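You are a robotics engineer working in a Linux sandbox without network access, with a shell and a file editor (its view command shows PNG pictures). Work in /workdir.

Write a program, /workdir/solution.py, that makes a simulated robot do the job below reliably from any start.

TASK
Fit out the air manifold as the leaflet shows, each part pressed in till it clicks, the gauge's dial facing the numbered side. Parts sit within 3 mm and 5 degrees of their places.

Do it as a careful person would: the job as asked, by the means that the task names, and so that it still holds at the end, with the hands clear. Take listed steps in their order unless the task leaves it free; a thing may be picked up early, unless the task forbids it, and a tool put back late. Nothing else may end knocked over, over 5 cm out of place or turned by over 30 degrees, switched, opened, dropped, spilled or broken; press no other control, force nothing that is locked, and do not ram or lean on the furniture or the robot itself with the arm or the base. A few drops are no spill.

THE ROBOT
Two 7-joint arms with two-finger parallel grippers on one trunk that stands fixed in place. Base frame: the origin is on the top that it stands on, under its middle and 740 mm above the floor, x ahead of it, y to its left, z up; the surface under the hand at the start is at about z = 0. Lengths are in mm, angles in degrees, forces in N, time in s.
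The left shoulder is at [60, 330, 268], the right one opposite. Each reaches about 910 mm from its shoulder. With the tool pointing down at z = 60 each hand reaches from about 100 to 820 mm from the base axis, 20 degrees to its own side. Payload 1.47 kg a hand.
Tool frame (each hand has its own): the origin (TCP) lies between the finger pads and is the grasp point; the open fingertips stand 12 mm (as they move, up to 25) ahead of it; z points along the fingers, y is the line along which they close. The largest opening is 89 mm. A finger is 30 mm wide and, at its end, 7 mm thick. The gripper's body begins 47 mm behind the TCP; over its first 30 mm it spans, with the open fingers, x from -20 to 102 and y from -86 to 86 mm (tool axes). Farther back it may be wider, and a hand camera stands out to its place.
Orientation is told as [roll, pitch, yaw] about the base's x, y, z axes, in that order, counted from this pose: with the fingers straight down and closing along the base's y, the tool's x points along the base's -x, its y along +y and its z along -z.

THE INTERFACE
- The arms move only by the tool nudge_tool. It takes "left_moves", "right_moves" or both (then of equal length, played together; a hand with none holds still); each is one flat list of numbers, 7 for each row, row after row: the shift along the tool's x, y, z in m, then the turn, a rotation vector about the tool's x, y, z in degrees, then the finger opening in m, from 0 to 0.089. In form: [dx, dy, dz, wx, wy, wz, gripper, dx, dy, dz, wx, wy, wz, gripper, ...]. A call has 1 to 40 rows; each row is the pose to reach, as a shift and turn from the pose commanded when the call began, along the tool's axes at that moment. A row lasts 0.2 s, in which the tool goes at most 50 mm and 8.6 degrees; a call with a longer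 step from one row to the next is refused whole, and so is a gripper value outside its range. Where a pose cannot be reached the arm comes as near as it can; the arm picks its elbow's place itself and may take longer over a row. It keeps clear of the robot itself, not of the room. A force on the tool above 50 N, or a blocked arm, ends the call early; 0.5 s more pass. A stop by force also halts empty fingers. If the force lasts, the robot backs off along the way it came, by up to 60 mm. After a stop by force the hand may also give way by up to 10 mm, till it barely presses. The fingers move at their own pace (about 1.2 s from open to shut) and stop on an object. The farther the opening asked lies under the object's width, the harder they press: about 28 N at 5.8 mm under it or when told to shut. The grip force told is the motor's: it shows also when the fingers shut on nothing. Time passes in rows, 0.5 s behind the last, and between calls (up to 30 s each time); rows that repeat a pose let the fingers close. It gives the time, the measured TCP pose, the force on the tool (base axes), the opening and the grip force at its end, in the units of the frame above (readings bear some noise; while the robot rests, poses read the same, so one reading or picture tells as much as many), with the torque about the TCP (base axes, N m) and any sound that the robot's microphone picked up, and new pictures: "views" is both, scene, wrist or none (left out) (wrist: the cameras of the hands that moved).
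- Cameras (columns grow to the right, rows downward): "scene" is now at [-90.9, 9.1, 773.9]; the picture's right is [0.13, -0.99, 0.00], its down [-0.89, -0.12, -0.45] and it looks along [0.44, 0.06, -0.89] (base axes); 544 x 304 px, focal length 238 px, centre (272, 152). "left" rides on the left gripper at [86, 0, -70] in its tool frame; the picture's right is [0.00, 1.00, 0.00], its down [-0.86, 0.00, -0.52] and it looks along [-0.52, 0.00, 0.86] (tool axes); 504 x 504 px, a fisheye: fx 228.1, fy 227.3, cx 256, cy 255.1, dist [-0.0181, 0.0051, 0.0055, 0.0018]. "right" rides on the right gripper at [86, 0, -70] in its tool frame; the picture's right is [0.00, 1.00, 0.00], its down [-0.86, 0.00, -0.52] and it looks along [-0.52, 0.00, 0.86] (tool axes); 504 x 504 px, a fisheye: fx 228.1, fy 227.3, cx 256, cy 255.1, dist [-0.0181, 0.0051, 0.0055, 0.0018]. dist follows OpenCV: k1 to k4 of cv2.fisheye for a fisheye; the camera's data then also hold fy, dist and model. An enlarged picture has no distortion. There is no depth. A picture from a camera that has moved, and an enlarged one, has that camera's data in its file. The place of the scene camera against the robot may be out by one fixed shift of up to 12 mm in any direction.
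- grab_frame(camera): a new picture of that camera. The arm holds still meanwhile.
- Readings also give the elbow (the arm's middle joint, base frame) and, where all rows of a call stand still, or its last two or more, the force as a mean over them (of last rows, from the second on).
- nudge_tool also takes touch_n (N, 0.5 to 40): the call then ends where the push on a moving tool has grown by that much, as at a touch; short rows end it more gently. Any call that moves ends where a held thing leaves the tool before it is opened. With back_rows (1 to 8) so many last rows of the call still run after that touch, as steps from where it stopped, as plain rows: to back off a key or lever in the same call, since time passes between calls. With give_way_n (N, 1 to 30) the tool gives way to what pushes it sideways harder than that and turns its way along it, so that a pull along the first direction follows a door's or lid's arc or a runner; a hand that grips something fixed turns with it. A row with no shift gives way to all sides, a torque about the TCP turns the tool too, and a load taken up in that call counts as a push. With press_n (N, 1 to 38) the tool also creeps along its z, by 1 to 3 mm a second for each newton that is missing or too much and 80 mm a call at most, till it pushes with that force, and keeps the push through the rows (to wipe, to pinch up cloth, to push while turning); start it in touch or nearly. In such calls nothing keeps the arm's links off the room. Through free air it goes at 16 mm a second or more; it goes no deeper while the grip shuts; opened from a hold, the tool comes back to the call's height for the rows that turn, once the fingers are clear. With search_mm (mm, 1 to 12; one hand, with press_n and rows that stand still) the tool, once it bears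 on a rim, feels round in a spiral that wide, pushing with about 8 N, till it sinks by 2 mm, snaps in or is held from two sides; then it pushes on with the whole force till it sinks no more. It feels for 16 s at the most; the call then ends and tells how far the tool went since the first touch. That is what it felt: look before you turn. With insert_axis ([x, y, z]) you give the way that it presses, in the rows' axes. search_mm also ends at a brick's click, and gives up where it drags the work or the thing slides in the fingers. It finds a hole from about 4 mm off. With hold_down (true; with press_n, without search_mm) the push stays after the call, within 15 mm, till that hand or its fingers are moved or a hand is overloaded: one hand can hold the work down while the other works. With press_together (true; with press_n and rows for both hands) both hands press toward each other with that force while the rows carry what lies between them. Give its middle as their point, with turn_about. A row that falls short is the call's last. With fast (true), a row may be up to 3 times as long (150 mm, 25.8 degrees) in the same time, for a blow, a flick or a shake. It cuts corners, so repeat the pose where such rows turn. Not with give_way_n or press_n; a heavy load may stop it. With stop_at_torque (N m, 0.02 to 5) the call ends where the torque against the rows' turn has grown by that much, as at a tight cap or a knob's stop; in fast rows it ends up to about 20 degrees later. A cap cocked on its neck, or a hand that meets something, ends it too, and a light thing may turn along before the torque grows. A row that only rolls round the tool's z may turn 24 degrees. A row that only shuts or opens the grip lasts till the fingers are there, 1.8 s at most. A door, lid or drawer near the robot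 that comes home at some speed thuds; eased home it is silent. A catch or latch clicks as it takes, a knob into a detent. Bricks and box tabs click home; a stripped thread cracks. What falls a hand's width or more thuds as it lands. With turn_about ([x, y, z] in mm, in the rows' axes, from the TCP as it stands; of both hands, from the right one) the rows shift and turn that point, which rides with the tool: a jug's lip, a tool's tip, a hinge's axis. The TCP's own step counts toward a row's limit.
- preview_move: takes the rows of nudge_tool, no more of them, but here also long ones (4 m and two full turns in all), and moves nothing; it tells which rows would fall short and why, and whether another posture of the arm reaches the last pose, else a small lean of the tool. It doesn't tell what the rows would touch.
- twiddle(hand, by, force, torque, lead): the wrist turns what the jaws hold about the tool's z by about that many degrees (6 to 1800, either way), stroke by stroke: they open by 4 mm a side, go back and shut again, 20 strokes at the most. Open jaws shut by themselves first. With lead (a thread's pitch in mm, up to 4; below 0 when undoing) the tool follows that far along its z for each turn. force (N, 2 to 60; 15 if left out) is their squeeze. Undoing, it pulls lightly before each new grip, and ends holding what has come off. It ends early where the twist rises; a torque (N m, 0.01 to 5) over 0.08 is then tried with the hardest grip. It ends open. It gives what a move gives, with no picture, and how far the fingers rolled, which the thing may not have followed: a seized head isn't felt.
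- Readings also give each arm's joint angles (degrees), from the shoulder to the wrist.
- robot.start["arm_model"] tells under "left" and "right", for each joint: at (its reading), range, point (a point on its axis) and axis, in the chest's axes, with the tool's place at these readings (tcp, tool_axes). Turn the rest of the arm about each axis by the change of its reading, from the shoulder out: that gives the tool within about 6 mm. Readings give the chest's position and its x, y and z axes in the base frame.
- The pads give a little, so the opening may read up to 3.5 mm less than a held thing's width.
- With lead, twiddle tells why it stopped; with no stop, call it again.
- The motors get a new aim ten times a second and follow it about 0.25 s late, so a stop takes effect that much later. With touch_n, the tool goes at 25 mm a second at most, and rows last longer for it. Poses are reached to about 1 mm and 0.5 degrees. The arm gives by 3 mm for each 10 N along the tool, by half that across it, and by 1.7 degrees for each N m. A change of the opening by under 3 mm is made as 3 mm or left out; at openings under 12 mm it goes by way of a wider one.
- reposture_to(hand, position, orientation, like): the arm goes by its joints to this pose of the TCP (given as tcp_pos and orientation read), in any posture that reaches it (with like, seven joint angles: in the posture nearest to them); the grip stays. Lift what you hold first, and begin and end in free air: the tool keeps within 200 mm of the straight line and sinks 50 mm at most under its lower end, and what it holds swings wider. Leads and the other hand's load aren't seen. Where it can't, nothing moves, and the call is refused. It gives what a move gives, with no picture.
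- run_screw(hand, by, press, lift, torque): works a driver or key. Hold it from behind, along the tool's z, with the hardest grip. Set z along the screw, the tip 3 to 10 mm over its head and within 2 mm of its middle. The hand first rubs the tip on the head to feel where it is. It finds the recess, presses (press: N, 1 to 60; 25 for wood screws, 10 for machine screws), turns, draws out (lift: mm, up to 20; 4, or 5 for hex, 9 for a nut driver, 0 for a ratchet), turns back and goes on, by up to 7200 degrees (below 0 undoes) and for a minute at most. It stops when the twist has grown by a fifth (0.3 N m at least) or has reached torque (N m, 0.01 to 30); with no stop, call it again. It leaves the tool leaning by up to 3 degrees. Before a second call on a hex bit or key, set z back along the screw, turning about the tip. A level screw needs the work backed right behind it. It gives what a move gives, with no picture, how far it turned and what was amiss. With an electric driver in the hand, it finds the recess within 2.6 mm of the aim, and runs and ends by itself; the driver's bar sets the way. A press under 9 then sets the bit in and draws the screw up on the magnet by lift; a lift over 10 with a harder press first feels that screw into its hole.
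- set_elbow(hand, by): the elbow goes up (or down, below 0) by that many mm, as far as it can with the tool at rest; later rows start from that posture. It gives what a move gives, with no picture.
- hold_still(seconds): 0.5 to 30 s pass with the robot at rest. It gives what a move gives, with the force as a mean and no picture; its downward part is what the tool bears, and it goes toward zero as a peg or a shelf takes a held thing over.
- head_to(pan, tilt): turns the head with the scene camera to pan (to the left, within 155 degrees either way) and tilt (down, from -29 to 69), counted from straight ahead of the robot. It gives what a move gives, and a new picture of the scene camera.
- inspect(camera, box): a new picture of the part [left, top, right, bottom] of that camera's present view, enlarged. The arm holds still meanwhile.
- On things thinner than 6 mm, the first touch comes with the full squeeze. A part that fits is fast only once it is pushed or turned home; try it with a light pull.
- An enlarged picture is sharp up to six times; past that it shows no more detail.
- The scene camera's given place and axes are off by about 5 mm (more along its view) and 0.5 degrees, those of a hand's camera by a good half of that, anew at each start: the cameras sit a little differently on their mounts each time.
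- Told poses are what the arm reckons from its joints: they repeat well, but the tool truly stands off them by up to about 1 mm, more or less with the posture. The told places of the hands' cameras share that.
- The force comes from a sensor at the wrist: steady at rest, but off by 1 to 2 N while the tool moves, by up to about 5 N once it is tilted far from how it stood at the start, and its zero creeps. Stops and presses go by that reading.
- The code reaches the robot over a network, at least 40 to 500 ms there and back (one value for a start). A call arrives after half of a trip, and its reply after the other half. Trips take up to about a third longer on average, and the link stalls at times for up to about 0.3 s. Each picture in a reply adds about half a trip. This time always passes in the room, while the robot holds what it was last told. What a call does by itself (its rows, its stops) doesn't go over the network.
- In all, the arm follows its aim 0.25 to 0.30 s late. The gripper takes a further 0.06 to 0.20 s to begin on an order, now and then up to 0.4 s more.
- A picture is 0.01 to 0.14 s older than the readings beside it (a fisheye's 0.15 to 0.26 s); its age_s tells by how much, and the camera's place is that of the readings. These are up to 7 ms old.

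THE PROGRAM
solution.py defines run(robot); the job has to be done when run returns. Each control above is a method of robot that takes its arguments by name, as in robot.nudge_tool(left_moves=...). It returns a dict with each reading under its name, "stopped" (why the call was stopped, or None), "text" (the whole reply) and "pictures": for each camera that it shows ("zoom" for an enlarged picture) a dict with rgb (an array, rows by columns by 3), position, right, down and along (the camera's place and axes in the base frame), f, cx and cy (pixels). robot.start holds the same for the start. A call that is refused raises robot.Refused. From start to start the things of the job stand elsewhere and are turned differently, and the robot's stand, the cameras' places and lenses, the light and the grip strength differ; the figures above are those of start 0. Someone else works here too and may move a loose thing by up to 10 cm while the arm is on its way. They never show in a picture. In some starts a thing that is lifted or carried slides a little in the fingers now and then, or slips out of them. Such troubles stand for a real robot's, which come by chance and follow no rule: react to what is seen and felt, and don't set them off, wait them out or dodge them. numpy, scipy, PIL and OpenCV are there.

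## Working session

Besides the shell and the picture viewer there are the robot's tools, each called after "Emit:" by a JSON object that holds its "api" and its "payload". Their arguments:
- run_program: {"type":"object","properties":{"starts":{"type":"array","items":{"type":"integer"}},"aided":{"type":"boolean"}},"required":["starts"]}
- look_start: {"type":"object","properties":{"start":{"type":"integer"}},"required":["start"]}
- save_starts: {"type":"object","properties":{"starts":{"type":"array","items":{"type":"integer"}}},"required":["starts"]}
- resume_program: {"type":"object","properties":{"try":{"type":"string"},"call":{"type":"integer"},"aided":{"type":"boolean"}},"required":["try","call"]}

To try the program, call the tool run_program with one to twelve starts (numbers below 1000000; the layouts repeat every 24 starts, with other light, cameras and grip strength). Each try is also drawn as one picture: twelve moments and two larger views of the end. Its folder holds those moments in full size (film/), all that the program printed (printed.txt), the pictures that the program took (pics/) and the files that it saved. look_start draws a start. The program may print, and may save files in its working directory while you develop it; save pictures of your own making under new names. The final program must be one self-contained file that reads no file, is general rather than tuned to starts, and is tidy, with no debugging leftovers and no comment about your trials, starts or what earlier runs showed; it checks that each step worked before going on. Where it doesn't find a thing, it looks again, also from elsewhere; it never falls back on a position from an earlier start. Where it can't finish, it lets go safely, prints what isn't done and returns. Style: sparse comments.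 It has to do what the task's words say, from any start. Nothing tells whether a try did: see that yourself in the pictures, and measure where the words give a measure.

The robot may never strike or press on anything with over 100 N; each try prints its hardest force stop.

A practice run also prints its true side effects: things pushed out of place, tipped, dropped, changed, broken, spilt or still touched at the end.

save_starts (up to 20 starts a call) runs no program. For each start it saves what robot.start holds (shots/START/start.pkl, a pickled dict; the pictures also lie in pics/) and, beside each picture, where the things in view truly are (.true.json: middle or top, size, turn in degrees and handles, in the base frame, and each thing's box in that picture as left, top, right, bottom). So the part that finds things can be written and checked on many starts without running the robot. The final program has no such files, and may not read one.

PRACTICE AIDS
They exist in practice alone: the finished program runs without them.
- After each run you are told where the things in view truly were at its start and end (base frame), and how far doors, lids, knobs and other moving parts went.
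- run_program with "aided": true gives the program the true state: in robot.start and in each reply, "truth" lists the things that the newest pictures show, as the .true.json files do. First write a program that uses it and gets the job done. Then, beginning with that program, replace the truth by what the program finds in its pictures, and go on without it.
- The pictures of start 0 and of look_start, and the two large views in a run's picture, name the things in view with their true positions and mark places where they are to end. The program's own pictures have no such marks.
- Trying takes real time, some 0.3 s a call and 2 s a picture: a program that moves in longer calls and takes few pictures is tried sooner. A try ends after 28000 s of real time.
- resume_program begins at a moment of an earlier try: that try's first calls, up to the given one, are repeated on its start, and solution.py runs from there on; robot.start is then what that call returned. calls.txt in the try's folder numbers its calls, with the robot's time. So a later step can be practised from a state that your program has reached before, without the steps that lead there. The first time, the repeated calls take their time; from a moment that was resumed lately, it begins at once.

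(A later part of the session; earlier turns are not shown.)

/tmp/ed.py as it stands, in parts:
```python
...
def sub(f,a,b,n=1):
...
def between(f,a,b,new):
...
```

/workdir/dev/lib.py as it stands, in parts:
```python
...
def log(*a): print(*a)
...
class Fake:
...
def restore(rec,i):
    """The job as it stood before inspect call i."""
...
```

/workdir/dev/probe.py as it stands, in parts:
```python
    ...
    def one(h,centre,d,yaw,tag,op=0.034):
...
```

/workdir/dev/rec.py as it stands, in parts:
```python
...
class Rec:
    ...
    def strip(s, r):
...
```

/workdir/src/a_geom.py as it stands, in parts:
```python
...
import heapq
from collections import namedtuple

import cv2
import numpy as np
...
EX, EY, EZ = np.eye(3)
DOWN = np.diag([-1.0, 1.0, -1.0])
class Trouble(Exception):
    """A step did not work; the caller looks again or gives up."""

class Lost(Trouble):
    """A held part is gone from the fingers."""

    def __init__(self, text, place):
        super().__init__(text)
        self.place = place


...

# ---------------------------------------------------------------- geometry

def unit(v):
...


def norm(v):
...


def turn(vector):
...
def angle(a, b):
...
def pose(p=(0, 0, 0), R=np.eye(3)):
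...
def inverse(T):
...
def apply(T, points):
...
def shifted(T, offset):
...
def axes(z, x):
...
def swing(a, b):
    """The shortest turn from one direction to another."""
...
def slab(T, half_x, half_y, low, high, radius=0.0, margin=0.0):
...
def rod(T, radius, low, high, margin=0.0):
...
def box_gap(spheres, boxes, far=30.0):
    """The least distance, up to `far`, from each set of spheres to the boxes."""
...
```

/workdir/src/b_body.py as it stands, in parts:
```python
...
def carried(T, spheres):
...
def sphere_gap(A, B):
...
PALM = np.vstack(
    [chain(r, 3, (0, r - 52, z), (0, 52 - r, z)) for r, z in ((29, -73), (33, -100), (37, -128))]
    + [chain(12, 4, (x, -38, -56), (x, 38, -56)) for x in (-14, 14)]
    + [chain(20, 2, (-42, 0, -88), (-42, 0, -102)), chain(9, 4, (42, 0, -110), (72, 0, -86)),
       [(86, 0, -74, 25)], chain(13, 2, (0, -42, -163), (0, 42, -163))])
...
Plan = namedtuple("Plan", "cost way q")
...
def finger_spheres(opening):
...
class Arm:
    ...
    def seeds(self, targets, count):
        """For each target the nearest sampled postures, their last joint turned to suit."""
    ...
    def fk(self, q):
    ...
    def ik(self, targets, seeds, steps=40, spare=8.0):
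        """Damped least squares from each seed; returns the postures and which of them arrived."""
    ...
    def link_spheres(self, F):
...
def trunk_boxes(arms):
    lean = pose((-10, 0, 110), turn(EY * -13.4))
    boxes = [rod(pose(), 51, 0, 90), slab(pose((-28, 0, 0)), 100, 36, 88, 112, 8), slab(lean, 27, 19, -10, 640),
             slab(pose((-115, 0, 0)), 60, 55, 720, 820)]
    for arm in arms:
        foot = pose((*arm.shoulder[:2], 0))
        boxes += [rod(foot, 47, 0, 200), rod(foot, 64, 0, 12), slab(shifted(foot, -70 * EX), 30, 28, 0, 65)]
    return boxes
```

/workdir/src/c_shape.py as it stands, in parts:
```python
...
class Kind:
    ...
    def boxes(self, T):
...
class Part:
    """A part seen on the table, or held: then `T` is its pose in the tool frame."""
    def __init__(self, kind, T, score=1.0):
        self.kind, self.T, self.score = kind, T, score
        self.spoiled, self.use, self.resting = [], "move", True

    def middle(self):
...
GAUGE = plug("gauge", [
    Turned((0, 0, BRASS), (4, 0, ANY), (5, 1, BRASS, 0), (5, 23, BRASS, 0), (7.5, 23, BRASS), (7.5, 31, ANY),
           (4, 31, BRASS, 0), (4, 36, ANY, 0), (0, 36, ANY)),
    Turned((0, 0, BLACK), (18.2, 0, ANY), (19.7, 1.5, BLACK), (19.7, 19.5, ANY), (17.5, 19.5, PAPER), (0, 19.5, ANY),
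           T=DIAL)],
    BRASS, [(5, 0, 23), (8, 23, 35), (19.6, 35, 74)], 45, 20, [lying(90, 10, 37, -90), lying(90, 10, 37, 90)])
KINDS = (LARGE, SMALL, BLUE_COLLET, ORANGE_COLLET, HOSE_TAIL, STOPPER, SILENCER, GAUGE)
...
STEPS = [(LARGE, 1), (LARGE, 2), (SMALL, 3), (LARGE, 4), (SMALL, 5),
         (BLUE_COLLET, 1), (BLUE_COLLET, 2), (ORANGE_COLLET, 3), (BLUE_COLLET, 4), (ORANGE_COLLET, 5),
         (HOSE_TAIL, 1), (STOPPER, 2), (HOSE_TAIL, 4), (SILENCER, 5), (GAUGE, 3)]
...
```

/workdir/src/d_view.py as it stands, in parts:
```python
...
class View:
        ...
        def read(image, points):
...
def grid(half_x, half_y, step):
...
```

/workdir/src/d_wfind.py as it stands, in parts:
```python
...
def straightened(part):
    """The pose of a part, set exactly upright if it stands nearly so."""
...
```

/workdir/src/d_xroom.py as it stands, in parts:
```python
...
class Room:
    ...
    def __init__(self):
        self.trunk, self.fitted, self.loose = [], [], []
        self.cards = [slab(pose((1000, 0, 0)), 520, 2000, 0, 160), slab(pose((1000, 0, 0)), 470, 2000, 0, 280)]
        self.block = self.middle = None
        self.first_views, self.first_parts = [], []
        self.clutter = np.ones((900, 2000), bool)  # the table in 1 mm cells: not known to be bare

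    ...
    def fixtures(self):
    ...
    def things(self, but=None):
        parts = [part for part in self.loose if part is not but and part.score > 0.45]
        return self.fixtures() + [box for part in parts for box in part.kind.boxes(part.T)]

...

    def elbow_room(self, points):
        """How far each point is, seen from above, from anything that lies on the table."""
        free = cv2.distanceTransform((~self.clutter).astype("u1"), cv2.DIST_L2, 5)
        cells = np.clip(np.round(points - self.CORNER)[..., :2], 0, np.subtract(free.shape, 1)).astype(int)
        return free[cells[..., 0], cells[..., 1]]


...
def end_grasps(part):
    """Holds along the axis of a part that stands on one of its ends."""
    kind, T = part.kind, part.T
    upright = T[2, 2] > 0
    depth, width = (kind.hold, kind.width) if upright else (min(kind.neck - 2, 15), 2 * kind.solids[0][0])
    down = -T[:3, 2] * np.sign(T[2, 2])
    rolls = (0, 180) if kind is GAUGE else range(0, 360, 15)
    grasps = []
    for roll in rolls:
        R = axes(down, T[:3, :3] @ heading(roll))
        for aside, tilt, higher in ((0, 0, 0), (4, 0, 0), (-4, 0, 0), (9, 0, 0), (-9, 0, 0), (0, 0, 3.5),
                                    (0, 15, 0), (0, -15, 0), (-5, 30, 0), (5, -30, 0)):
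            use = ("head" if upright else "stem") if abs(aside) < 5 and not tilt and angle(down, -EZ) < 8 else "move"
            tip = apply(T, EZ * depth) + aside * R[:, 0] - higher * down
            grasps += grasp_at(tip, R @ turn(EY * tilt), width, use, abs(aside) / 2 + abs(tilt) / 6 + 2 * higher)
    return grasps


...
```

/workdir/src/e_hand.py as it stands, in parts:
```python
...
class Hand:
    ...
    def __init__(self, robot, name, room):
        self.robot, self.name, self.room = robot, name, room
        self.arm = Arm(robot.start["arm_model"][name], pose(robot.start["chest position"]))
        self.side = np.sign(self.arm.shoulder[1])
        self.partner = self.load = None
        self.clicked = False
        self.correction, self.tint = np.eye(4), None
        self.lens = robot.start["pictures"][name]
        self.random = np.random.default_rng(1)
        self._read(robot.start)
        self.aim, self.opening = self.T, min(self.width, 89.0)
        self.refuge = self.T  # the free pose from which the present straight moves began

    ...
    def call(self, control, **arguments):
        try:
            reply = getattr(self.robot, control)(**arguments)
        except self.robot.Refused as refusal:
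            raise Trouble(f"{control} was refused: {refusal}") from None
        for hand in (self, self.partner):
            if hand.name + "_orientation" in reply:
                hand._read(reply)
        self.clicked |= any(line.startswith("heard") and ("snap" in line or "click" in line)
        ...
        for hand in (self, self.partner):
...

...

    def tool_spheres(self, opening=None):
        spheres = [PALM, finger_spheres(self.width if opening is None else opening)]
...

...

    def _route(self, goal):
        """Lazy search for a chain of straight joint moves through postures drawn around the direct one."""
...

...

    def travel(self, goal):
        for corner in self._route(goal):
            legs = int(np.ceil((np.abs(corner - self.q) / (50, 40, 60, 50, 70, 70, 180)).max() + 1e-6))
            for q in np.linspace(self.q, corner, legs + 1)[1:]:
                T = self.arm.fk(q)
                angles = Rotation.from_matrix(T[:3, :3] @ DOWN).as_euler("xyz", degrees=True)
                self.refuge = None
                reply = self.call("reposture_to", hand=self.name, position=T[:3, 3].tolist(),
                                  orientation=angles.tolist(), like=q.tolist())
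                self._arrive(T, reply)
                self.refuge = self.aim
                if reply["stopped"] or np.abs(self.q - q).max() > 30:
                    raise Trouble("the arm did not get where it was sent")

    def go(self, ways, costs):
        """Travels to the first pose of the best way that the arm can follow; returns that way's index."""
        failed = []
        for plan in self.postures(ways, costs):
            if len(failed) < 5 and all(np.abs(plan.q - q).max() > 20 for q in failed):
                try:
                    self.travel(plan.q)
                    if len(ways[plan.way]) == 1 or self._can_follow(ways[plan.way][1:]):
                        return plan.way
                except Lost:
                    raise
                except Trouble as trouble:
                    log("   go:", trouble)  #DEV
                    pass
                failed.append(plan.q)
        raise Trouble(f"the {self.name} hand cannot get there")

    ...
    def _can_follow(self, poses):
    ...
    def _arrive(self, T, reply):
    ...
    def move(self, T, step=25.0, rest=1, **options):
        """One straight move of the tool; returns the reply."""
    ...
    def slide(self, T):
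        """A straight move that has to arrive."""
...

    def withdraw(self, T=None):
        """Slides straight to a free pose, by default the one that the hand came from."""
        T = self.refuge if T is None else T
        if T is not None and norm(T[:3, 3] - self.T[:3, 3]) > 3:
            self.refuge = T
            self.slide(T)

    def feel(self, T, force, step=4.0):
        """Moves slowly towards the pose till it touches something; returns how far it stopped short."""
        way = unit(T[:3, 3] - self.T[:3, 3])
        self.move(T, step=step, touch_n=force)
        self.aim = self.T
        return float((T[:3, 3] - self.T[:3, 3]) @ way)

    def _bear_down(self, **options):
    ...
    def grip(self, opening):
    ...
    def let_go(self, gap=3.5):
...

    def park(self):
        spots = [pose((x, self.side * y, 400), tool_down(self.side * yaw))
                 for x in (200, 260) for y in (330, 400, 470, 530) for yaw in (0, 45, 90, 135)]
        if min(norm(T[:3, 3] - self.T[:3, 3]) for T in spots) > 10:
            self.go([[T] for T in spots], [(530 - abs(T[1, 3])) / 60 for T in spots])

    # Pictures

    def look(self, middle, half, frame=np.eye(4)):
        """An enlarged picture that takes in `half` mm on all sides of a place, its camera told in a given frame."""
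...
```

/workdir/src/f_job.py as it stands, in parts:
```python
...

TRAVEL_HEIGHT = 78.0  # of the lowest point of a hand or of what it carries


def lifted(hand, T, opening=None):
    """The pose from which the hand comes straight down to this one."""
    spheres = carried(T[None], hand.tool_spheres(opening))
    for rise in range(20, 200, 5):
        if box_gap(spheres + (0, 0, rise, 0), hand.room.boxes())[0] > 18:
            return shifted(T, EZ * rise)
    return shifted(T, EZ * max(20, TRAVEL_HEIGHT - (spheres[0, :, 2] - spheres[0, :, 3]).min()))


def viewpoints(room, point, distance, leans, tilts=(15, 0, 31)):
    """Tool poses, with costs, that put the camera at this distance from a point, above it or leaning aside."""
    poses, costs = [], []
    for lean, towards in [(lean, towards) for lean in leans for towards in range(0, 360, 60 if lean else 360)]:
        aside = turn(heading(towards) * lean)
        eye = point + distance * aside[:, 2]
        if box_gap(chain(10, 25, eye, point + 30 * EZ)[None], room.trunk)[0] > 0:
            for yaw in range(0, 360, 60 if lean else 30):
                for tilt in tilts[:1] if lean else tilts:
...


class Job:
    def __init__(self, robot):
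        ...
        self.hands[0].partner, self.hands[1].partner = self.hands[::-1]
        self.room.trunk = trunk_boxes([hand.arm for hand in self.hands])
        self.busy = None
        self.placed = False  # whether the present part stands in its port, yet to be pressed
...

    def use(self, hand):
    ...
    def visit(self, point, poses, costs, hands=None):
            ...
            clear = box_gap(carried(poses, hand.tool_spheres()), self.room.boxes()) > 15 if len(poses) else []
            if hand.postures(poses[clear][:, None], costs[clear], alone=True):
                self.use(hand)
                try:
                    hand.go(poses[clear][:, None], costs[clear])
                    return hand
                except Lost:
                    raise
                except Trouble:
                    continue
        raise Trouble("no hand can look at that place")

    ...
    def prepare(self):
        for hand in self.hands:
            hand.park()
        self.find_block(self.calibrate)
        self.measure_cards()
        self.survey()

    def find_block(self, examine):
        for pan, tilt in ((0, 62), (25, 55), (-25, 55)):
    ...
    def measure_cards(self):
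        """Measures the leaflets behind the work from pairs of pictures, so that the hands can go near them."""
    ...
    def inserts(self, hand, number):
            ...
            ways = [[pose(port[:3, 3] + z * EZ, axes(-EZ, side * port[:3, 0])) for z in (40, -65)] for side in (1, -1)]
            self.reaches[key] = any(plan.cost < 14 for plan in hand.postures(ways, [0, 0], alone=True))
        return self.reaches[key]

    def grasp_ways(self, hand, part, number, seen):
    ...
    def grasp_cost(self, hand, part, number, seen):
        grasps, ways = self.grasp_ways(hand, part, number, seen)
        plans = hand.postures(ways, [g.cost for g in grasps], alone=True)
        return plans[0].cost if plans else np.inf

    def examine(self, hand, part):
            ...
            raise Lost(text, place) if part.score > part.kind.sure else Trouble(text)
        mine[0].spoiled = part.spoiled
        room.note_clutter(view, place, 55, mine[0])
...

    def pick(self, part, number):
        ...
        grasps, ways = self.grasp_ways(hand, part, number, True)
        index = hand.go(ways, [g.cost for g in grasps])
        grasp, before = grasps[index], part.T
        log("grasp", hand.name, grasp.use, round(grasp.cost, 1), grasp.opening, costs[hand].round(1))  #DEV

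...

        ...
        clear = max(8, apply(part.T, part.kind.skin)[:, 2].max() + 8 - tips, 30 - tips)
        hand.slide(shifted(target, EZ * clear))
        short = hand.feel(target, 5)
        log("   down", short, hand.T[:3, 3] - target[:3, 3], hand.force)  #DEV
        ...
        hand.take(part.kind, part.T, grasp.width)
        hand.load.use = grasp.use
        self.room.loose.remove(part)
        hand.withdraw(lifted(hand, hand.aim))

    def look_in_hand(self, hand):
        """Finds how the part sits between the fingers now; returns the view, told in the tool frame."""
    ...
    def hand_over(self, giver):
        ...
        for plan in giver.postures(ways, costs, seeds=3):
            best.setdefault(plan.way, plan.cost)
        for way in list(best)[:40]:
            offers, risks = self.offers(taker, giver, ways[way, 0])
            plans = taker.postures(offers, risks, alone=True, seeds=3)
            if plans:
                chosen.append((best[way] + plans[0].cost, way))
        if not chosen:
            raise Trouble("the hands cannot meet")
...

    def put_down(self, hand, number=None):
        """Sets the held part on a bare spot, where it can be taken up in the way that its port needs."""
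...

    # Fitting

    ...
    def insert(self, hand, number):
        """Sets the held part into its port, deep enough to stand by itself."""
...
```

View /workdir/runs/023_start1/film.png

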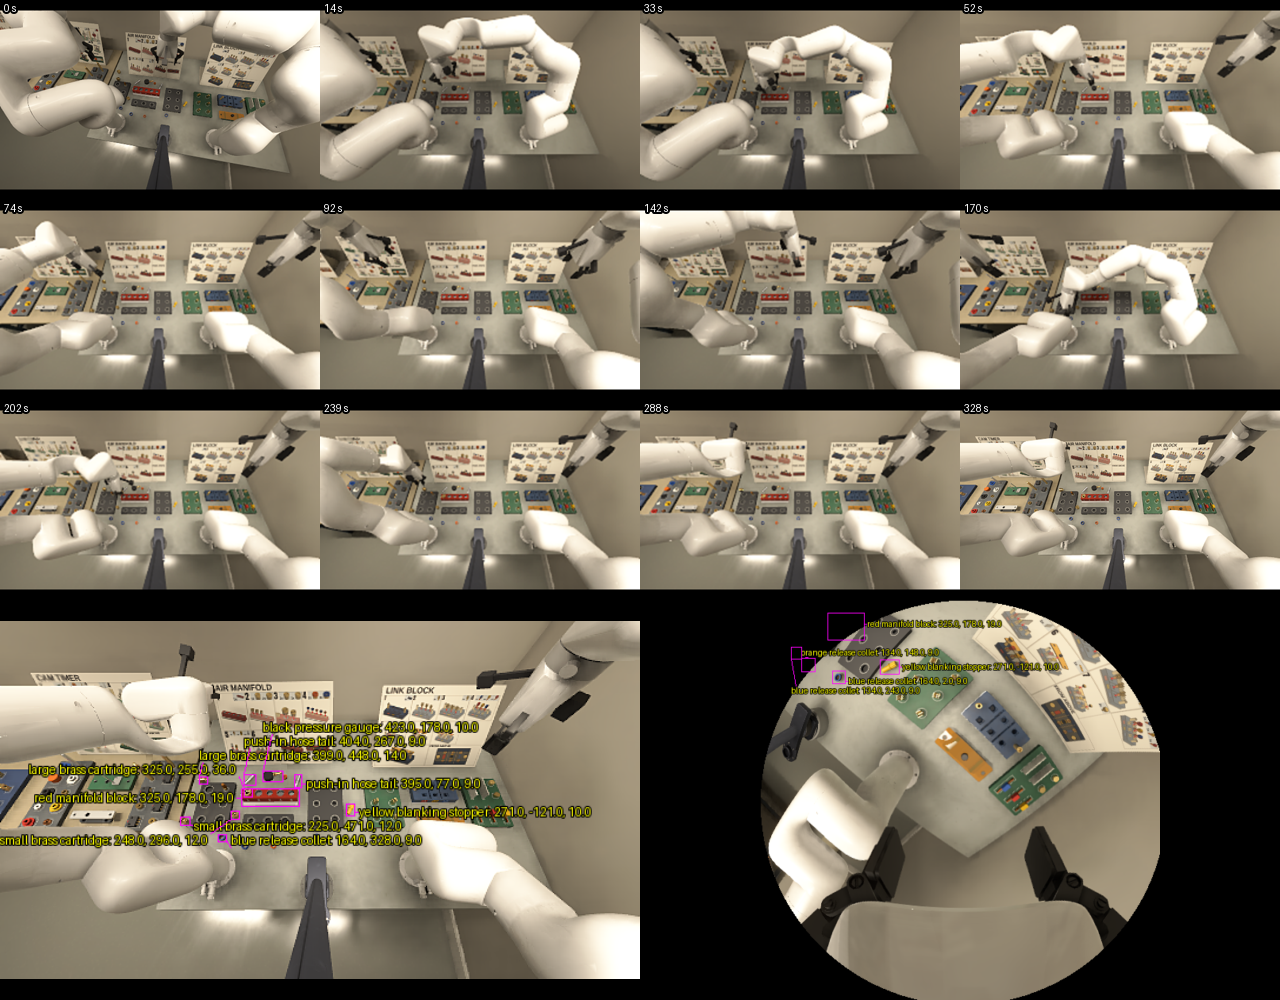

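```bash
cd /workdir; cp -r src /tmp/src_023; python3 - <<'E'
exec(open('dev/ed.py').read())
sub('b_body.py','''        boxes += [rod(foot, 47, 0, 200), rod(foot, 64, 0, 12), slab(shifted(foot, -70 * EX), 30, 28, 0, 65)]
    return boxes
''','''        boxes += [rod(foot, 47, 0, 200), rod(foot, 64, 0, 12), slab(shifted(foot, -70 * EX), 30, 28, 0, 65)]
    return boxes


def keep_out_boxes(arms):
    """The space around the arms' feet that the robot's controller keeps the tools out of."""
    feet = [pose((*arm.shoulder[:2] + (13, 0), 0)) for arm in arms]
    return [box for foot in feet for box in (rod(foot, 60, 0, 200), rod(foot, 69, 54, 80))]
''')
sub('d_xroom.py','self.trunk, self.fitted, self.loose = [], [], []','self.trunk, self.keep_out, self.fitted, self.loose = [], [], [], []')
sub('d_xroom.py','return self.fixtures() + [box for part in parts','return self.fixtures() + self.keep_out + [box for part in parts')
sub('d_xroom.py','''                                    (0, 15, 0), (0, -15, 0), (-5, 30, 0), (5, -30, 0)):''','''                                    (0, 15, 0), (0, -15, 0), (0, 30, 0), (0, -30, 0), (2, 45, 0), (-2, -45, 0)):''')
between('e_hand.py','    def tool_spheres(','    def _route(','''    def tool_spheres(self, opening=None, stride=1):
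        spheres = [PALM, finger_spheres(self.width if opening is None else opening)[::-stride]]
        return np.vstack(spheres + ([self.load.spheres()] if self.load else []))

    def body(self, q=None):
        """The spheres of the links and of the tool in a posture, by default the present one."""
        links = self.arm.link_spheres(self.arm.frames((self.q if q is None else q)[None]))
        return np.concatenate(links, 1), carried((self.T if q is None else self.arm.fk(q))[None], self.tool_spheres())

    def arm_gap(self, Q, partner_q=None):
        """The least gap around the links, less what the controller keeps free; the tool's own is judged elsewhere."""
        frames = self.arm.frames(Q)
        links = self.arm.link_spheres(frames)
        tool = carried(frames[:, 6] @ self.arm.tool, self.tool_spheres(stride=4))
        outer = np.concatenate(links[2:], 1)
        partner_links, partner_tool = self.partner.body(partner_q)
        robot = [sphere_gap(np.concatenate(links[:4], 1), tool),
                 sphere_gap(np.concatenate(links[:2], 1), np.concatenate(links[4:], 1)),
                 sphere_gap(outer, np.concatenate([partner_links, partner_tool[:, :len(PALM)]], 1)),
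                 sphere_gap(tool, partner_links)]
        return np.minimum(box_gap(outer, self.room.boxes(), 60.0), np.min(robot, 0) - 16)

    def tool_gap(self, T):
        tool = carried(T, self.tool_spheres())
        return np.minimum(box_gap(tool, self.room.boxes()), sphere_gap(tool, self.partner.body()[1]))

    def _slack(self, Q):
        return np.minimum(self.arm_gap(Q), self.tool_gap(self.arm.frames(Q)[:, 6] @ self.arm.tool)) - 18

    # Planning

    def postures(self, ways, costs, partner_q=None, seeds=6):
        """Ranks postures from which the tool can follow one of the ways, each a few poses in a row."""
        if not len(ways):
            return []
        ways = np.asarray(ways)
        starts = np.concatenate([self.arm.seeds(ways[:, 0], seeds), np.tile(self.q, (len(ways), 1, 1))], 1)
        index = np.repeat(np.arange(len(ways)), seeds + 1)
        begin = Q = starts.reshape(-1, 7)
        worst = np.zeros(len(Q))
        for step in range(ways.shape[1]):
            after, good = self.arm.ik(ways[index, step], Q)
            if step == 0:
                begin = after
            else:
                good &= np.abs(after - Q).max(1) < 40
            Q, begin, index, worst = after[good], begin[good], index[good], worst[good]
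            if not len(Q):
                return []
            worst = np.maximum(worst, self._strain(Q, partner_q))
        total = np.asarray(costs)[index] + worst + np.abs(begin - self.q).max(1) / 60
        return [Plan(total[i], index[i], begin[i]) for i in np.argsort(total) if np.isfinite(total[i])]

    def prospect(self, ways, costs):
        """The cost of the best way once the partner has gone to rest."""
        plans = self.postures(ways, costs, self.partner.rests[0])
        return plans[0].cost if plans else np.inf

    def _strain(self, Q, partner_q):
        gap = self.arm_gap(Q, partner_q)
        spare = np.minimum(Q - self.arm.low, self.arm.high - Q)
        spare[:, 3] = np.minimum(spare[:, 3] + 8, Q[:, 3] - 20)
        strain = (np.maximum(0, 1 - spare / 30) ** 2).sum(1) * 12 + np.clip(1 - Q[:, 5] / 25, 0, 1.2) * 4
        strain += np.maximum(0, -55 - Q[:, 1]) / 4 + np.maximum(0, np.abs(Q[:, 2]) - 60) / 15
        return np.where(gap > 10, strain + np.maximum(0, 1 - gap / 50) ** 2 * 14, np.inf)

    def choose_rests(self):
        """Ranks the postures that keep the arm farthest from where its partner works."""
        T = self.arm.known_poses
        Q = self.arm.known[(T[:, 2, 3] > 340) & (T[:, 2, 2] < -0.6) & (T[:, 1, 3] * self.side > 330)]
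        frames = self.arm.frames(Q)
        spheres = np.concatenate(self.arm.link_spheres(frames)[1:] + [carried(frames[:, 6] @ self.arm.tool, PALM)], 1)
        inward = unit([1, -self.side, 0])
        reach = ((spheres[..., :3] - self.arm.shoulder) @ inward + spheres[..., 3]).max(1)
        costs = reach / 8 + norm((Q - (60, -20, -40, 120, 0, 90, 0))[:, :6]) / 20
        clear = (box_gap(spheres[:, 8:], self.room.boxes()) > 25) & (self.arm_gap(Q) > 25) & (spheres[..., 0].min(1) > -220)
        self.rests = Q[clear][np.argsort(costs[clear])[:4]]

''')
between('e_hand.py','    def travel(','    def go(','''    def travel(self, goal):
        for corner in self._route(goal):
            path = self.arm.frames(np.linspace(self.q, corner, 9))[:, 6] @ self.arm.tool
            legs = max((np.abs(corner - self.q) / (60, 45, 70, 55, 80, 70, 180)).max(),
                       norm(np.diff(path[:, :3, 3], axis=0)).sum() / 350)
            for q in np.linspace(self.q, corner, int(legs) + 2)[1:]:
                self._leg(q, 2)

    def _leg(self, q, splits):
        T = self.arm.fk(q)
        angles = Rotation.from_matrix(T[:3, :3] @ DOWN).as_euler("xyz", degrees=True)
        self.refuge = None
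        try:
            reply = self.call("reposture_to", hand=self.name, position=T[:3, 3].tolist(), orientation=angles.tolist(),
                              like=q.tolist())
        except Refusal:
            if not splits:
                raise
            self._leg((self.q + q) / 2, splits - 1)
            return self._leg(q, 0)
        self._arrive(T, reply)
        self.refuge = self.aim
        if reply["stopped"] or np.abs(self.q - q).max() > 30:
            raise Trouble("the arm did not get where it was sent")

''')
sub('e_hand.py','raise Trouble(f"{control} was refused','raise Refusal(f"{control} was refused')
sub('a_geom.py','class Lost(Trouble):','''class Refusal(Trouble):
    """The robot would not carry out a call."""


class Lost(Trouble):''')
sub('e_hand.py','''        failed = []
        for plan in self.postures(ways, costs):
            if len(failed) < 5 and all(np.abs(plan.q - q).max() > 20 for q in failed):
''','''        failed, plans = [], self.postures(ways, costs)
        for plan in plans:
            if len(failed) < 5 and plan.cost < plans[0].cost + 12 and all(np.abs(plan.q - q).max() > 15 for q in failed):
''')
between('e_hand.py','    def withdraw(','    def feel(','''    def withdraw(self, T=None):
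        """Slides straight to a free pose, by default the one that the hand came from; else up, or backwards."""
        T = self.refuge if T is None else T
        if T is None or norm(T[:3, 3] - self.T[:3, 3]) < 3:
            return
        self.refuge = T
        for goal in (T, shifted(self.T, EZ * max(T[2, 3] - self.T[2, 3], 20)), self.T @ pose((0, 0, -60))):
            if not self.move(goal)["stopped"] and norm(self.T[:3, 3] - goal[:3, 3]) < 12:
                self.refuge = self.aim
                return
        self.refuge = None
        raise Trouble(f"the {self.name} hand was held up")

''')
between('e_hand.py','    def park(','    # Pictures','''    def park(self):
        for q in self.rests:
            if np.abs(self.rests - self.q).max(1).min() > 15:
                with excused():
                    self.travel(q)
        if np.abs(self.rests - self.q).max(1).min() > 15:
            raise Trouble(f"the {self.name} arm cannot get out of the way")

''')
sub('e_hand.py','''                try:
                    self.travel(plan.q)
                    if len(ways[plan.way]) == 1 or self._can_follow(ways[plan.way][1:]):
                        return plan.way
                except Lost:
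                    raise
                except Trouble as trouble:
                    log("   go:", trouble)  #DEV
                    pass
''','''                with excused():
                    self.travel(plan.q)
                    if len(ways[plan.way]) == 1 or self._can_follow(ways[plan.way][1:]):
                        return plan.way
''')
sub('a_geom.py','''# ---------------------------------------------------------------- geometry''','''@contextmanager
def excused():
    """Lets one of several attempts fail, unless it lost a part."""
    try:
        yield
    except Lost:
        raise
    except Trouble:
        log("   excused:", traceback.format_exc(0).strip()[-110:])  #DEV
        pass


# ---------------------------------------------------------------- geometry''')
sub('a_geom.py','from collections import namedtuple\n','from collections import namedtuple\nfrom contextlib import contextmanager\n')
sub('e_hand.py','self.partner = self.load = None','self.partner = self.load = self.rests = None')
between('f_job.py','TRAVEL_HEIGHT =','def viewpoints(','''def lifted(hand, T, opening=None):
    """The pose from which the hand comes straight to this one: from above, or at a slant beside the robot's body."""
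    room, rises = hand.room, np.arange(0, 140, 7.0)[:, None]
    spheres = carried(T[None], hand.tool_spheres(opening, 2))
    body = room.trunk + room.keep_out
    away = min((T[:3, 3] * (1, 1, 0) - (*foot[:2], 0) for foot in (np.zeros(2), hand.arm.shoulder,
                                                                    hand.partner.arm.shoulder)), key=norm)
    for slant in (0, 0.25, 0.5, 0.8):
        path = spheres + np.c_[rises * (EZ + slant * unit(away)), 0 * rises][:, None]
        gaps = box_gap(path, body)
        if gaps.min() > min(gaps[0] - 1, 8) and gaps[-1] > 10:
            break
    free = box_gap(path[3:], [box for box in room.boxes() if box not in body]) > 18
    return shifted(T, path[3 + free.argmax() if free.any() else -1, 0, :3] - spheres[0, 0, :3])


''')
sub('f_job.py','''        self.room.trunk = trunk_boxes([hand.arm for hand in self.hands])
''','''        arms = [hand.arm for hand in self.hands]
        self.room.trunk, self.room.keep_out = trunk_boxes(arms), keep_out_boxes(arms)
''')
sub('f_job.py','''            if hand.postures(poses[clear][:, None], costs[clear], alone=True):
                self.use(hand)
                try:
                    hand.go(poses[clear][:, None], costs[clear])
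                    return hand
                except Lost:
                    raise
                except Trouble:
                    continue
''','''            if np.isfinite(hand.prospect(poses[clear][:, None], costs[clear])):
                with excused():
                    self.use(hand)
                    hand.go(poses[clear][:, None], costs[clear])
                    return hand
''')
sub('f_job.py','''        for hand in self.hands:
            hand.park()
        self.find_block(self.calibrate)
        self.measure_cards()
''','''        for hand in self.hands:
            hand.choose_rests()
        self.find_block(self.calibrate)
        for hand in self.hands:
            hand.choose_rests()
        self.measure_cards()
''')
sub('f_job.py','any(plan.cost < 14 for plan in hand.postures(ways, [0, 0], alone=True))','hand.prospect(ways, [0, 0]) < 14')
sub('f_job.py','''        plans = hand.postures(ways, [g.cost for g in grasps], alone=True)
        return plans[0].cost if plans else np.inf
''','''        return hand.prospect(ways, [g.cost for g in grasps]) + 8 * part.balked.count(hand.name)
''')
sub('c_shape.py','''        self.spoiled, self.use, self.resting = [], "move", True
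''','''        self.spoiled, self.balked = [], []  # the grasps that failed, and the hands that did not get there
        self.use, self.resting = "move", True
        self.taken = DOWN  # how the tool was turned when it took the part up
''')
sub('f_job.py','mine[0].spoiled = part.spoiled','mine[0].spoiled, mine[0].balked = part.spoiled, part.balked')
sub('f_job.py','''        index = hand.go(ways, [g.cost for g in grasps])
        grasp, before = grasps[index], part.T
''','''        hand.grip(grasps[0].opening)
        part.balked.append(hand.name)
        index = hand.go(ways, [g.cost for g in grasps])
        part.balked.pop()
        grasp, before = grasps[index], part.T
''')
sub('f_job.py','''        hand.slide(shifted(target, EZ * clear))
''','''        out = (ways[index][0] - grasp.T)[:3, 3]
        hand.slide(shifted(target, out * clear / out[2]))
''')
sub('f_job.py','''        hand.load.use = grasp.use
        self.room.loose.remove(part)
''','''        hand.load.use, hand.load.taken = grasp.use, hand.T[:3, :3]
        self.room.loose.remove(part)
''')
sub('f_job.py','''            best.setdefault(plan.way, plan.cost)
        for way in list(best)[:40]:
            offers, risks = self.offers(taker, giver, ways[way, 0])
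            plans = taker.postures(offers, risks, alone=True, seeds=3)
            if plans:
                chosen.append((best[way] + plans[0].cost, way))
''','''            best.setdefault(plan.way, plan)
        for way in list(best)[:40]:
            offers, risks = self.offers(taker, giver, ways[way, 0])
            plans = taker.postures(offers, risks, best[way].q, seeds=3)
            if plans:
                chosen.append((best[way].cost + plans[0].cost, way))
''')
between('f_job.py','    def put_down(','    # Fitting','''    def bare_spots(self, hand):
        """Yields, spot by spot, ways to set the held part down as it was taken up, and their costs."""
        room, kind = self.room, hand.load.kind
        held = hand.load.taken @ hand.load.T[:3, :3]
        rest = max(kind.rests[:-1] + kind.upsets + [pose()],
                   key=lambda T: T[2, 2] * held[2, 2] + (T[2, 1] * held[2, 1] if kind is GAUGE else 0)
                   + np.sqrt(abs((1 - T[2, 2] ** 2) * (1 - held[2, 2] ** 2))))
        up = held @ (rest[2, :3] if kind is GAUGE or abs(rest[2, 2]) > 0.99 else
                     unit(held[2] * (1, 1, 0)) * norm(rest[2, :2]) + rest[2, 2] * EZ)
        level = swing(up, EZ) @ held
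        level = pose(apply(rest, kind.middle)[2] * EZ - level @ kind.middle, level)
        spots = grid(190, 420, 12) + (270, room.middle / 2, 0)
        turns = np.array([pose(R=turn(EZ * yaw)) @ level for yaw in range(0, 360, 30)])
        outline = apply(turns, np.linspace(0, kind.length, 5)[:, None] * EZ)
        space = room.elbow_room(spots[:, None, None] + outline).min(2) - kind.solids[-1][0]
        costs = np.maximum(0, 28 - space) + (norm(spots - (280, 0, 0)) / 40)[:, None] + np.where(space < 10, np.inf, 0)
        for _ in range(14):
            index = costs.min(1).argmin()
            options = np.flatnonzero(costs[index] < min(costs[index].min() + 6, np.inf))
            tools = shifted(pose(), spots[index]) @ turns[options] @ inverse(hand.load.T)
            good = box_gap(carried(tools, hand.tool_spheres()), room.things()) > 8 if len(tools) else []
            ways, own = [[lifted(hand, T), T] for T in tools[good]], costs[index, options[good]]
            costs[norm(spots - spots[index]) < 40] = np.inf
            if hand.prospect(ways, own - own.min(initial=99)) < 14:
                yield ways, own

    def put_down(self, hand, number=None):
        """Sets the held part on a bare spot, if it can where it is easy to take up in the way that its port needs."""
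        self.use(hand)
        self.look_in_hand(hand)
        load, chosen = hand.load, None
        for ways, costs in self.bare_spots(hand):
            there, hand.load = Part(load.kind, ways[0][1] @ load.T), None
            handy = not number or min(self.grasp_cost(h, there, number, False) for h in self.hands) < 14
            hand.load = load
            if handy or not chosen:
                chosen = ways, costs
            if handy:
                break
        if not chosen:
            raise Trouble(f"there is no bare spot for the {load.kind.name}")
        low = chosen[0][hand.go(*chosen)][1]
        hand.slide(shifted(low, 22 * EZ))
        short = hand.feel(shifted(low, -4 * EZ), 3)
        log("put", load.kind.name, low[:3, 3], round(short - 4, 1))  #DEV
        if short > 12:
            self.room.mark_clutter(apply(hand.T, load.middle()), 30)
            raise Trouble(f"the spot for the {load.kind.name} is not bare")
        self.room.loose.append(Part(load.kind, hand.T @ load.T))
        hand.let_go()
        hand.withdraw(lifted(hand, hand.aim))

''')
sub('d_xroom.py','''    def elbow_room(''','''    def mark_clutter(self, place, half):
        x, y = np.round(place - self.CORNER)[:2].astype(int)
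        self.clutter[max(0, x - half):x + half, max(0, y - half):y + half] = True

    def elbow_room(''')
E
cat > dev/t_plan.py <<'E'
import sys,time; sys.path.insert(0,'/workdir/dev')
from lib import *
def layout(s):
    rec=load(f'runs/016_start{s}'); T={}
    for n,k,r,_ in rec:
        if isinstance(r,dict):
            for t in r.get('truth') or []: T[t['name'],tuple(np.round(np.array(t['centre'][:2])/15))]=t
    last=max(i for i,c in enumerate(rec) if c[0]=='inspect' and c[3])
    job,_,_=restore(rec,last)
    for h in job.hands: h.choose_rests()
    for h in job.hands: h.q=h.rests[0]; h.T=h.aim=h.arm.fk(h.q); h.width=30
    return job,list(T.values())
if __name__=='__main__':
  for s in map(int,sys.argv[1:]):
    job,truth=layout(s)
    out=[f'== {s} '+' '.join(f'{h.q.round()} {h.T[:3,3].round()}' for h in job.hands)]
    for p in list(job.room.loose):
        if p.score<p.kind.sure: continue
        p.T=straightened(p); num=[n for k,n in STEPS if k is p.kind][0]; line=''; best=99
        for h in job.hands:
            g,w=job.grasp_ways(h,p,num,False); pl=h.postures(w,[x.cost for x in g],h.partner.rests[0])
            if pl: gg=g[pl[0].way]; line+=f' | {h.name[0]} {pl[0].cost:.0f} {gg.use} g{gg.cost:.0f} t{angle(gg.T[:3,2],-EZ):.0f} out{(w[pl[0].way][0]-gg.T)[:3,3].round().astype(int)} J6 {pl[0].q[5]:.0f}'; best=min(best,pl[0].cost)
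        if best>10: out.append(f'{p.kind.name[:9]} {p.middle()[:2].round()} '+line)
    print('\n'.join(out))
E
nproc; time (for s in 0 1 2 3 4 5 6 7 8 9 10 11; do echo $s; done | xargs -P 6 -n 1 env OMP_NUM_THREADS=1 python3 dev/t_plan.py 2>&1 | sed 's/  */ /g; s/\. / /g; s/\.\]/]/g')
```

```text
2
Traceback (most recent call last):
 File "/workdir/dev/t_plan.py", line 15, in <module>
 job,truth=layout(s)
 ~~~~~~^^^
 File "/workdir/dev/t_plan.py", line 9, in layout
 job,_,_=restore(rec,last)
 ~~~~~~~^^^^^^^^^^
 File "/workdir/dev/lib.py", line 32, in restore
 r.block,r.middle=s['block'],s['middle']; r.fitted=[(KN[k],n) for k,n in s['fitted']]; r.loose=[P(p) for p in s['loose']]
 ~^^^^^^^^^
TypeError: string indices must be integers, not 'str'
Traceback (most recent call last):
 File "/workdir/dev/t_plan.py", line 15, in <module>
 job,truth=layout(s)
 ~~~~~~^^^
 File "/workdir/dev/t_plan.py", line 9, in layout
 job,_,_=restore(rec,last)
 ~~~~~~~^^^^^^^^^^
 File "/workdir/dev/lib.py", line 32, in restore
 r.block,r.middle=s['block'],s['middle']; r.fitted=[(KN[k],n) for k,n in s['fitted']]; r.loose=[P(p) for p in s['loose']]
 ~^^^^^^^^^
TypeError: string indices must be integers, not 'str'
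Traceback (most recent call last):
 File "/workdir/dev/t_plan.py", line 15, in <module>
 job,truth=layout(s)
 ~~~~~~^^^
 File "/workdir/dev/t_plan.py", line 9, in layout
 job,_,_=restore(rec,last)
 ~~~~~~~^^^^^^^^^^
 File "/workdir/dev/lib.py", line 32, in restore
 r.block,r.middle=s['block'],s['middle']; r.fitted=[(KN[k],n) for k,n in s['fitted']]; r.loose=[P(p) for p in s['loose']]
 ~^^^^^^^^^
TypeError: string indices must be integers, not 'str'
Traceback (most recent call last):
 File "/workdir/dev/t_plan.py", line 15, in <module>
 job,truth=layout(s)
 ~~~~~~^^^
 File "/workdir/dev/t_plan.py", line 9, in layout
 job,_,_=restore(rec,last)
 ~~~~~~~^^^^^^^^^^
 File "/workdir/dev/lib.py", line 32, in restore
 r.block,r.middle=s['block'],s['middle']; r.fitted=[(KN[k],n) for k,n in s['fitted']]; r.loose=[P(p) for p in s['loose']]
 ~^^^^^^^^^
TypeError: string indices must be integers, not 'str'
Traceback (most recent call last):
Traceback (most recent call last):
 File "/workdir/dev/t_plan.py", line 15, in <module>
 job,truth=layout(s)
 ~~~~~~^^^
 File "/workdir/dev/t_plan.py", line 9, in layout
 job,_,_=restore(rec,last)
 ~~~~~~~^^^^^^^^^^
 File "/workdir/dev/lib.py", line 32, in restore
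 r.block,r.middle=s['block'],s['middle']; r.fitted=[(KN[k],n) for k,n in s['fitted']]; r.loose=[P(p) for p in s['loose']]
 ~^^^^^^^^^
TypeError: string indices must be integers, not 'str'
 File "/workdir/dev/t_plan.py", line 15, in <module>
 job,truth=layout(s)
 ~~~~~~^^^
 File "/workdir/dev/t_plan.py", line 9, in layout
 job,_,_=restore(rec,last)
 ~~~~~~~^^^^^^^^^^
 File "/workdir/dev/lib.py", line 32, in restore
 r.block,r.middle=s['block'],s['middle']; r.fitted=[(KN[k],n) for k,n in s['fitted']]; r.loose=[P(p) for p in s['loose']]
 ~^^^^^^^^^
TypeError: string indices must be integers, not 'str'
Traceback (most recent call last):
 File "/workdir/dev/t_plan.py", line 15, in <module>
 job,truth=layout(s)
 ~~~~~~^^^
 File "/workdir/dev/t_plan.py", line 9, in layout
 job,_,_=restore(rec,last)
 ~~~~~~~^^^^^^^^^^
 File "/workdir/dev/lib.py", line 32, in restore
 r.block,r.middle=s['block'],s['middle']; r.fitted=[(KN[k],n) for k,n in s['fitted']]; r.loose=[P(p) for p in s['loose']]
 ~^^^^^^^^^
TypeError: string indices must be integers, not 'str'
Traceback (most recent call last):
 File "/workdir/dev/t_plan.py", line 15, in <module>
 job,truth=layout(s)
 ~~~~~~^^^
 File "/workdir/dev/t_plan.py", line 9, in layout
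 job,_,_=restore(rec,last)
 ~~~~~~~^^^^^^^^^^
 File "/workdir/dev/lib.py", line 32, in restore
 r.block,r.middle=s['block'],s['middle']; r.fitted=[(KN[k],n) for k,n in s['fitted']]; r.loose=[P(p) for p in s['loose']]
 ~^^^^^^^^^
TypeError: string indices must be integers, not 'str'
Traceback (most recent call last):
 File "/workdir/dev/t_plan.py", line 15, in <module>
 job,truth=layout(s)
 ~~~~~~^^^
 File "/workdir/dev/t_plan.py", line 9, in layout
 job,_,_=restore(rec,last)
 ~~~~~~~^^^^^^^^^^
 File "/workdir/dev/lib.py", line 32, in restore
 r.block,r.middle=s['block'],s['middle']; r.fitted=[(KN[k],n) for k,n in s['fitted']]; r.loose=[P(p) for p in s['loose']]
 ~^^^^^^^^^
TypeError: string indices must be integers, not 'str'
Traceback (most recent call last):
 File "/workdir/dev/t_plan.py", line 15, in <module>
 job,truth=layout(s)
 ~~~~~~^^^
 File "/workdir/dev/t_plan.py", line 9, in layout
 job,_,_=restore(rec,last)
 ~~~~~~~^^^^^^^^^^
 File "/workdir/dev/lib.py", line 32, in restore
 r.block,r.middle=s['block'],s['middle']; r.fitted=[(KN[k],n) for k,n in s['fitted']]; r.loose=[P(p) for p in s['loose']]
 ~^^^^^^^^^
TypeError: string indices must be integers, not 'str'
Traceback (most recent call last):
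 File "/workdir/dev/t_plan.py", line 15, in <module>
 job,truth=layout(s)
 ~~~~~~^^^
 File "/workdir/dev/t_plan.py", line 9, in layout
 job,_,_=restore(rec,last)
 ~~~~~~~^^^^^^^^^^
 File "/workdir/dev/lib.py", line 32, in restore
 r.block,r.middle=s['block'],s['middle']; r.fitted=[(KN[k],n) for k,n in s['fitted']]; r.loose=[P(p) for p in s['loose']]
 ~^^^^^^^^^
TypeError: string indices must be integers, not 'str'
Traceback (most recent call last):
 File "/workdir/dev/t_plan.py", line 15, in <module>
 job,truth=layout(s)
 ~~~~~~^^^
 File "/workdir/dev/t_plan.py", line 9, in layout
 job,_,_=restore(rec,last)
 ~~~~~~~^^^^^^^^^^
 File "/workdir/dev/lib.py", line 32, in restore
 r.block,r.middle=s['block'],s['middle']; r.fitted=[(KN[k],n) for k,n in s['fitted']]; r.loose=[P(p) for p in s['loose']]
 ~^^^^^^^^^
TypeError: string indices must be integers, not 'str'
real	0m6.014s
user	0m10.155s
sys	0m1.744s
```

```bash
cd /workdir; python3 - <<'E'
import sys; sys.path.insert(0,'/workdir/dev')
from lib import *
rec=load('runs/016_start3'); T={}
for n,k,r,_ in rec:
    if isinstance(r,dict):
        for t in r.get('truth') or []: T[t['name']]=t
for n in list(T)[:20]:
    if any(w in n for w in ('manifold block','tail','gauge','blue rel')): print(T[n])
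E
grep -h cards runs/016_start3/log.txt runs/016_start3/printed.txt | head -2 | cut -c1-200; ls dev; grep -n "def truepose\|def true_" -A14 dev/*.py | head -50
```

```text
{'name': 'red manifold block', 'centre': [340.0, 59.0, 19.0], 'size': [209.0, 72.0, 38.0], 'yaw': 84.0, 'tilt': 0, 'foot_top_z': [0.0, 38.0]}
{'name': 'blue release collet', 'centre': [233.0, -246.0, 9.0], 'size': [24.0, 24.0, 17.0], 'yaw': -51.0, 'tilt': 0, 'foot_top_z': [0.0, 17.0]}
{'name': 'push-in hose tail', 'centre': [421.0, -58.0, 9.0], 'size': [18.0, 18.0, 51.0], 'yaw': 153.0, 'tilt': 96, 'foot_top_z': [-4.0, 22.0]}
{'name': 'black pressure gauge', 'centre': [310.0, -230.0, 10.0], 'size': [39.0, 20.0, 74.0], 'yaw': -116.0, 'tilt': 90, 'foot_top_z': [0.0, 20.0]}
base.py
brief.sh
calls.py
ed.py
fitc.py
inhand.py
last.sh
lg.sh
lib.py
load.py
main1.py
mk.sh
probe.py
probe_an.py
rec.py
refus.py
res.py
survey1.py
survey2.py
t_ins.py
t_plan.py
tails.py
tune.py
tune2.py
tune3.py
x.sh
```

```bash
cd /workdir; python3 - <<'E'
s=open('dev/t_plan.py').read()
a=s.index("    last=max"); b=s.index("    for h in job.hands: h.choose")
s=s[:a]+'''    job=Job(Fake(rec)); r=job.room
    for t in T.values():
        c=np.array(t['centre'])
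        if 'manifold block' in t['name']: r.block=pose(c*(1,1,0),turn(EZ*t['yaw'])); r.middle=c[1]
        for k in KINDS:
            if all(w in t['name'] for w in k.name.split()):
                P=pose(R=turn(EZ*t['yaw']))@(k.rests[0] if t['tilt']>45 or k.length<30 else pose()); r.loose.append(Part(k,shifted(P,c-apply(P,k.middle))))
    r.cards=[slab(pose((613,r.middle,80),axes([-0.85,0,0.53],np.array([0,-1.,0]))),220,165,-76,76),slab(pose((1115,0,0)),500,2000,0,280)]
'''+s[b:]
open('dev/t_plan.py','w').write(s)
E
time (echo 0 1 2 3 4 5 6 7 8 9 10 11 | xargs -P 2 -n 6 env OMP_NUM_THREADS=1 python3 dev/t_plan.py 2>&1 | sed 's/  */ /g; s/\. / /g; s/\.\]/]/g' | head -70)
```

```text
== 0 [ 96 -56 22 92 -18 150 0] [ 40 363 555] [-46 -87 9 155 15 87 0] [ 231 -399 341]
blue coll [103 -56] | l 20 move g18 t15 out[ 0 0 70] J6 44 | r 19 move g18 t15 out[ 0 0 70] J6 52
small car [186 288] | l 21 head g5 t0 out[ 0 0 63] J6 -44 | r 11 head g4 t0 out[ 0 0 63] J6 58
large car [538 312] | l 41 move g36 t45 out[ 0 0 133] J6 74
== 1 [105 -78 6 84 53 158 0] [-24 601 506] [-46 -87 9 155 15 87 0] [ 231 -399 341]
blue coll [164 328] | l 32 move g25 t45 out[17 0 70] J6 117 | r 30 move g26 t45 out[17 -1 70] J6 81
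small car [225 471] | l 10 head g0 t0 out[ 0 0 63] J6 -57 | r 26 move g19 t30 out[ 0 0 70] J6 45
large car [113 417] | l 31 move g25 t45 out[10 14 70] J6 97
blue coll [134 243] | l 31 move g25 t45 out[ 0 0 70] J6 85 | r 25 move g18 t15 out[ 0 0 70] J6 35
== 2 [105 -78 6 84 53 158 0] [-24 601 506] [-46 -87 9 155 15 87 0] [ 231 -399 341]
large car [287 416] | l 11 head g2 t0 out[ 0 0 63] J6 45 | r 21 move g18 t15 out[ 0 0 63] J6 59
small car [116 262] 
orange co [ 198 -199] | l 22 move g16 t15 out[ 0 0 70] J6 70 | r 13 head g0 t0 out[ 0 0 63] J6 -45
hose tail [122 -55] | l 18 move g16 t0 out[ 0 0 77] J6 40 | r 18 stem g9 t14 out[ 0 0 77] J6 -36
stopper [ 152 -192] | l 25 move g19 t12 out[ 0 0 70] J6 30 | r 12 stem g0 t0 out[ 0 0 77] J6 -50
silencer [179 269] | l 19 stem g6 t14 out[ 0 0 77] J6 -67 | r 12 stem g6 t14 out[ 0 0 77] J6 38
== 3 [ 96 -56 22 92 -18 150 0] [ 40 363 555] [147 -37 28 109 19 154 0] [ -15 -437 468]
small car [ 61 248] 
orange co [329 376] | l 12 head g0 t0 out[ 0 0 63] J6 -59 | r 18 move g16 t15 out[ 0 0 70] J6 53
stopper [106 -20] 
== 4 [ 96 -56 22 92 -18 150 0] [ 40 363 555] [147 -37 28 109 19 154 0] [ -15 -437 468]
large car [237 372] | l 10 head g0 t0 out[ 0 0 63] J6 -44 | r 20 head g2 t0 out[ 0 0 63] J6 84
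blue coll [88 0] | l 28 move g25 t45 out[17 -1 70] J6 76 | r 28 move g25 t45 out[17 1 70] J6 76
hose tail [102 64] | l 13 stem g11 t14 out[ 0 0 77] J6 47 | r 13 stem g11 t14 out[ 0 0 77] J6 49
== 5 [ 96 -56 22 92 -18 150 0] [ 40 363 555] [-46 -87 9 155 15 87 0] [ 231 -400 341]
small car [499 315] | l 21 move g19 t30 out[ 0 0 91] J6 59
hose tail [ 90 -66] | l 20 move g19 t0 out[ 0 0 77] J6 40 | r 21 move g19 t12 out[ 0 0 77] J6 52
stopper [ 78 -196] | r 24 stem g5 t12 out[ 0 0 77] J6 -45
== 6 [105 -78 6 84 53 158 0] [-24 601 506] [-46 -87 9 155 15 87 0] [ 231 -400 341]
blue coll [113 -35] | l 19 move g18 t15 out[ 0 0 70] J6 56 | r 20 move g18 t15 out[ 0 0 70] J6 43
blue coll [135 151] | l 15 head g0 t0 out[ 0 0 63] J6 -50 | r 16 move g14 t0 out[ 0 0 63] J6 44
orange co [164 267] | l 28 move g17 t15 out[ 0 0 70] J6 -67 | r 22 move g17 t15 out[ 0 0 70] J6 34
== 7 [ 96 -56 22 92 -18 150 0] [ 40 363 555] [147 -37 28 109 19 154 0] [ -15 -437 468]
large car [158 244] | l 20 head g4 t0 out[ 0 0 63] J6 -45 | r 11 head g4 t0 out[ 0 0 63] J6 58
large car [ 96 207] | l 23 head g3 t0 out[ 0 0 63] J6 -65 | r 10 head g2 t0 out[ 0 0 63] J6 48
orange co [ 81 -31] | l 29 move g27 t45 out[16 -7 70] J6 75 | r 30 move g27 t45 out[34 -8 70] J6 77
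== 8 [ 96 -56 22 92 -18 150 0] [ 39 363 555] [-46 -87 9 155 15 87 0] [ 231 -399 341]
hose tail [ 143 -240] | r 16 stem g5 t14 out[ 0 0 77] J6 -66
silencer [148 252] | l 37 move g23 t14 out[ 0 0 77] J6 -59 | r 24 move g21 t14 out[ 0 0 77] J6 35
== 9 [ 96 -56 22 92 -18 150 0] [ 40 363 555] [147 -37 28 109 19 154 0] [ -15 -437 468]
small car [108 52] | l 12 head g9 t0 out[ 0 0 63] J6 50 | r 11 head g9 t0 out[ 0 0 63] J6 40
orange co [149 235] | l 22 head g5 t0 out[ 0 0 63] J6 -44 | r 12 head g5 t0 out[ 0 0 63] J6 57
hose tail [ 99 -55] | l 14 stem g12 t14 out[ 0 0 77] J6 57 | r 26 move g24 t12 out[ 0 0 77] J6 53
== 10 [ 96 -56 22 92 -18 150 0] [ 40 363 555] [-46 -87 9 155 15 87 0] [ 231 -399 341]
large car [121 255] | l 34 move g26 t45 out[ 11 -13 70] J6 92 | r 32 move g26 t45 out[ 11 -13 70] J6 39
blue coll [105 57] | l 15 head g9 t0 out[ 0 0 63] J6 41 | r 12 head g9 t0 out[ 0 0 63] J6 39
stopper [ 112 -158] | r 13 stem g0 t0 out[ 0 0 77] J6 -51
gauge [ 36 -116] | r 18 stem g8 t14 out[ 0 0 77] J6 -37
== 11 [100 -75 -14 47 76 155 0] [ -7 709 544] [-46 -87 9 155 15 87 0] [ 231 -399 341]
blue coll [ 72 429] | l 33 move g25 t45 out[ 4 17 70] J6 106
blue coll [124 106] | l 10 head g0 t0 out[ 0 0 63] J6 75 | r 16 move g14 t0 out[ 0 0 63] J6 41
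orange co [131 410] | l 31 move g25 t45 out[13 12 70] J6 89 | r 41 move g28 t45 out[ 0 0 77] J6 72
hose tail [404 437] | l 16 move g14 t0 out[ 0 0 70] J6 39
gauge [ 96 191] | l 25 move g19 t14 out[ 0 0 70] J6 76 | r 11 stem g5 t14 out[ 0 0 77] J6 31
real	0m58.777s
user	1m53.441s
sys	0m0.769s
```

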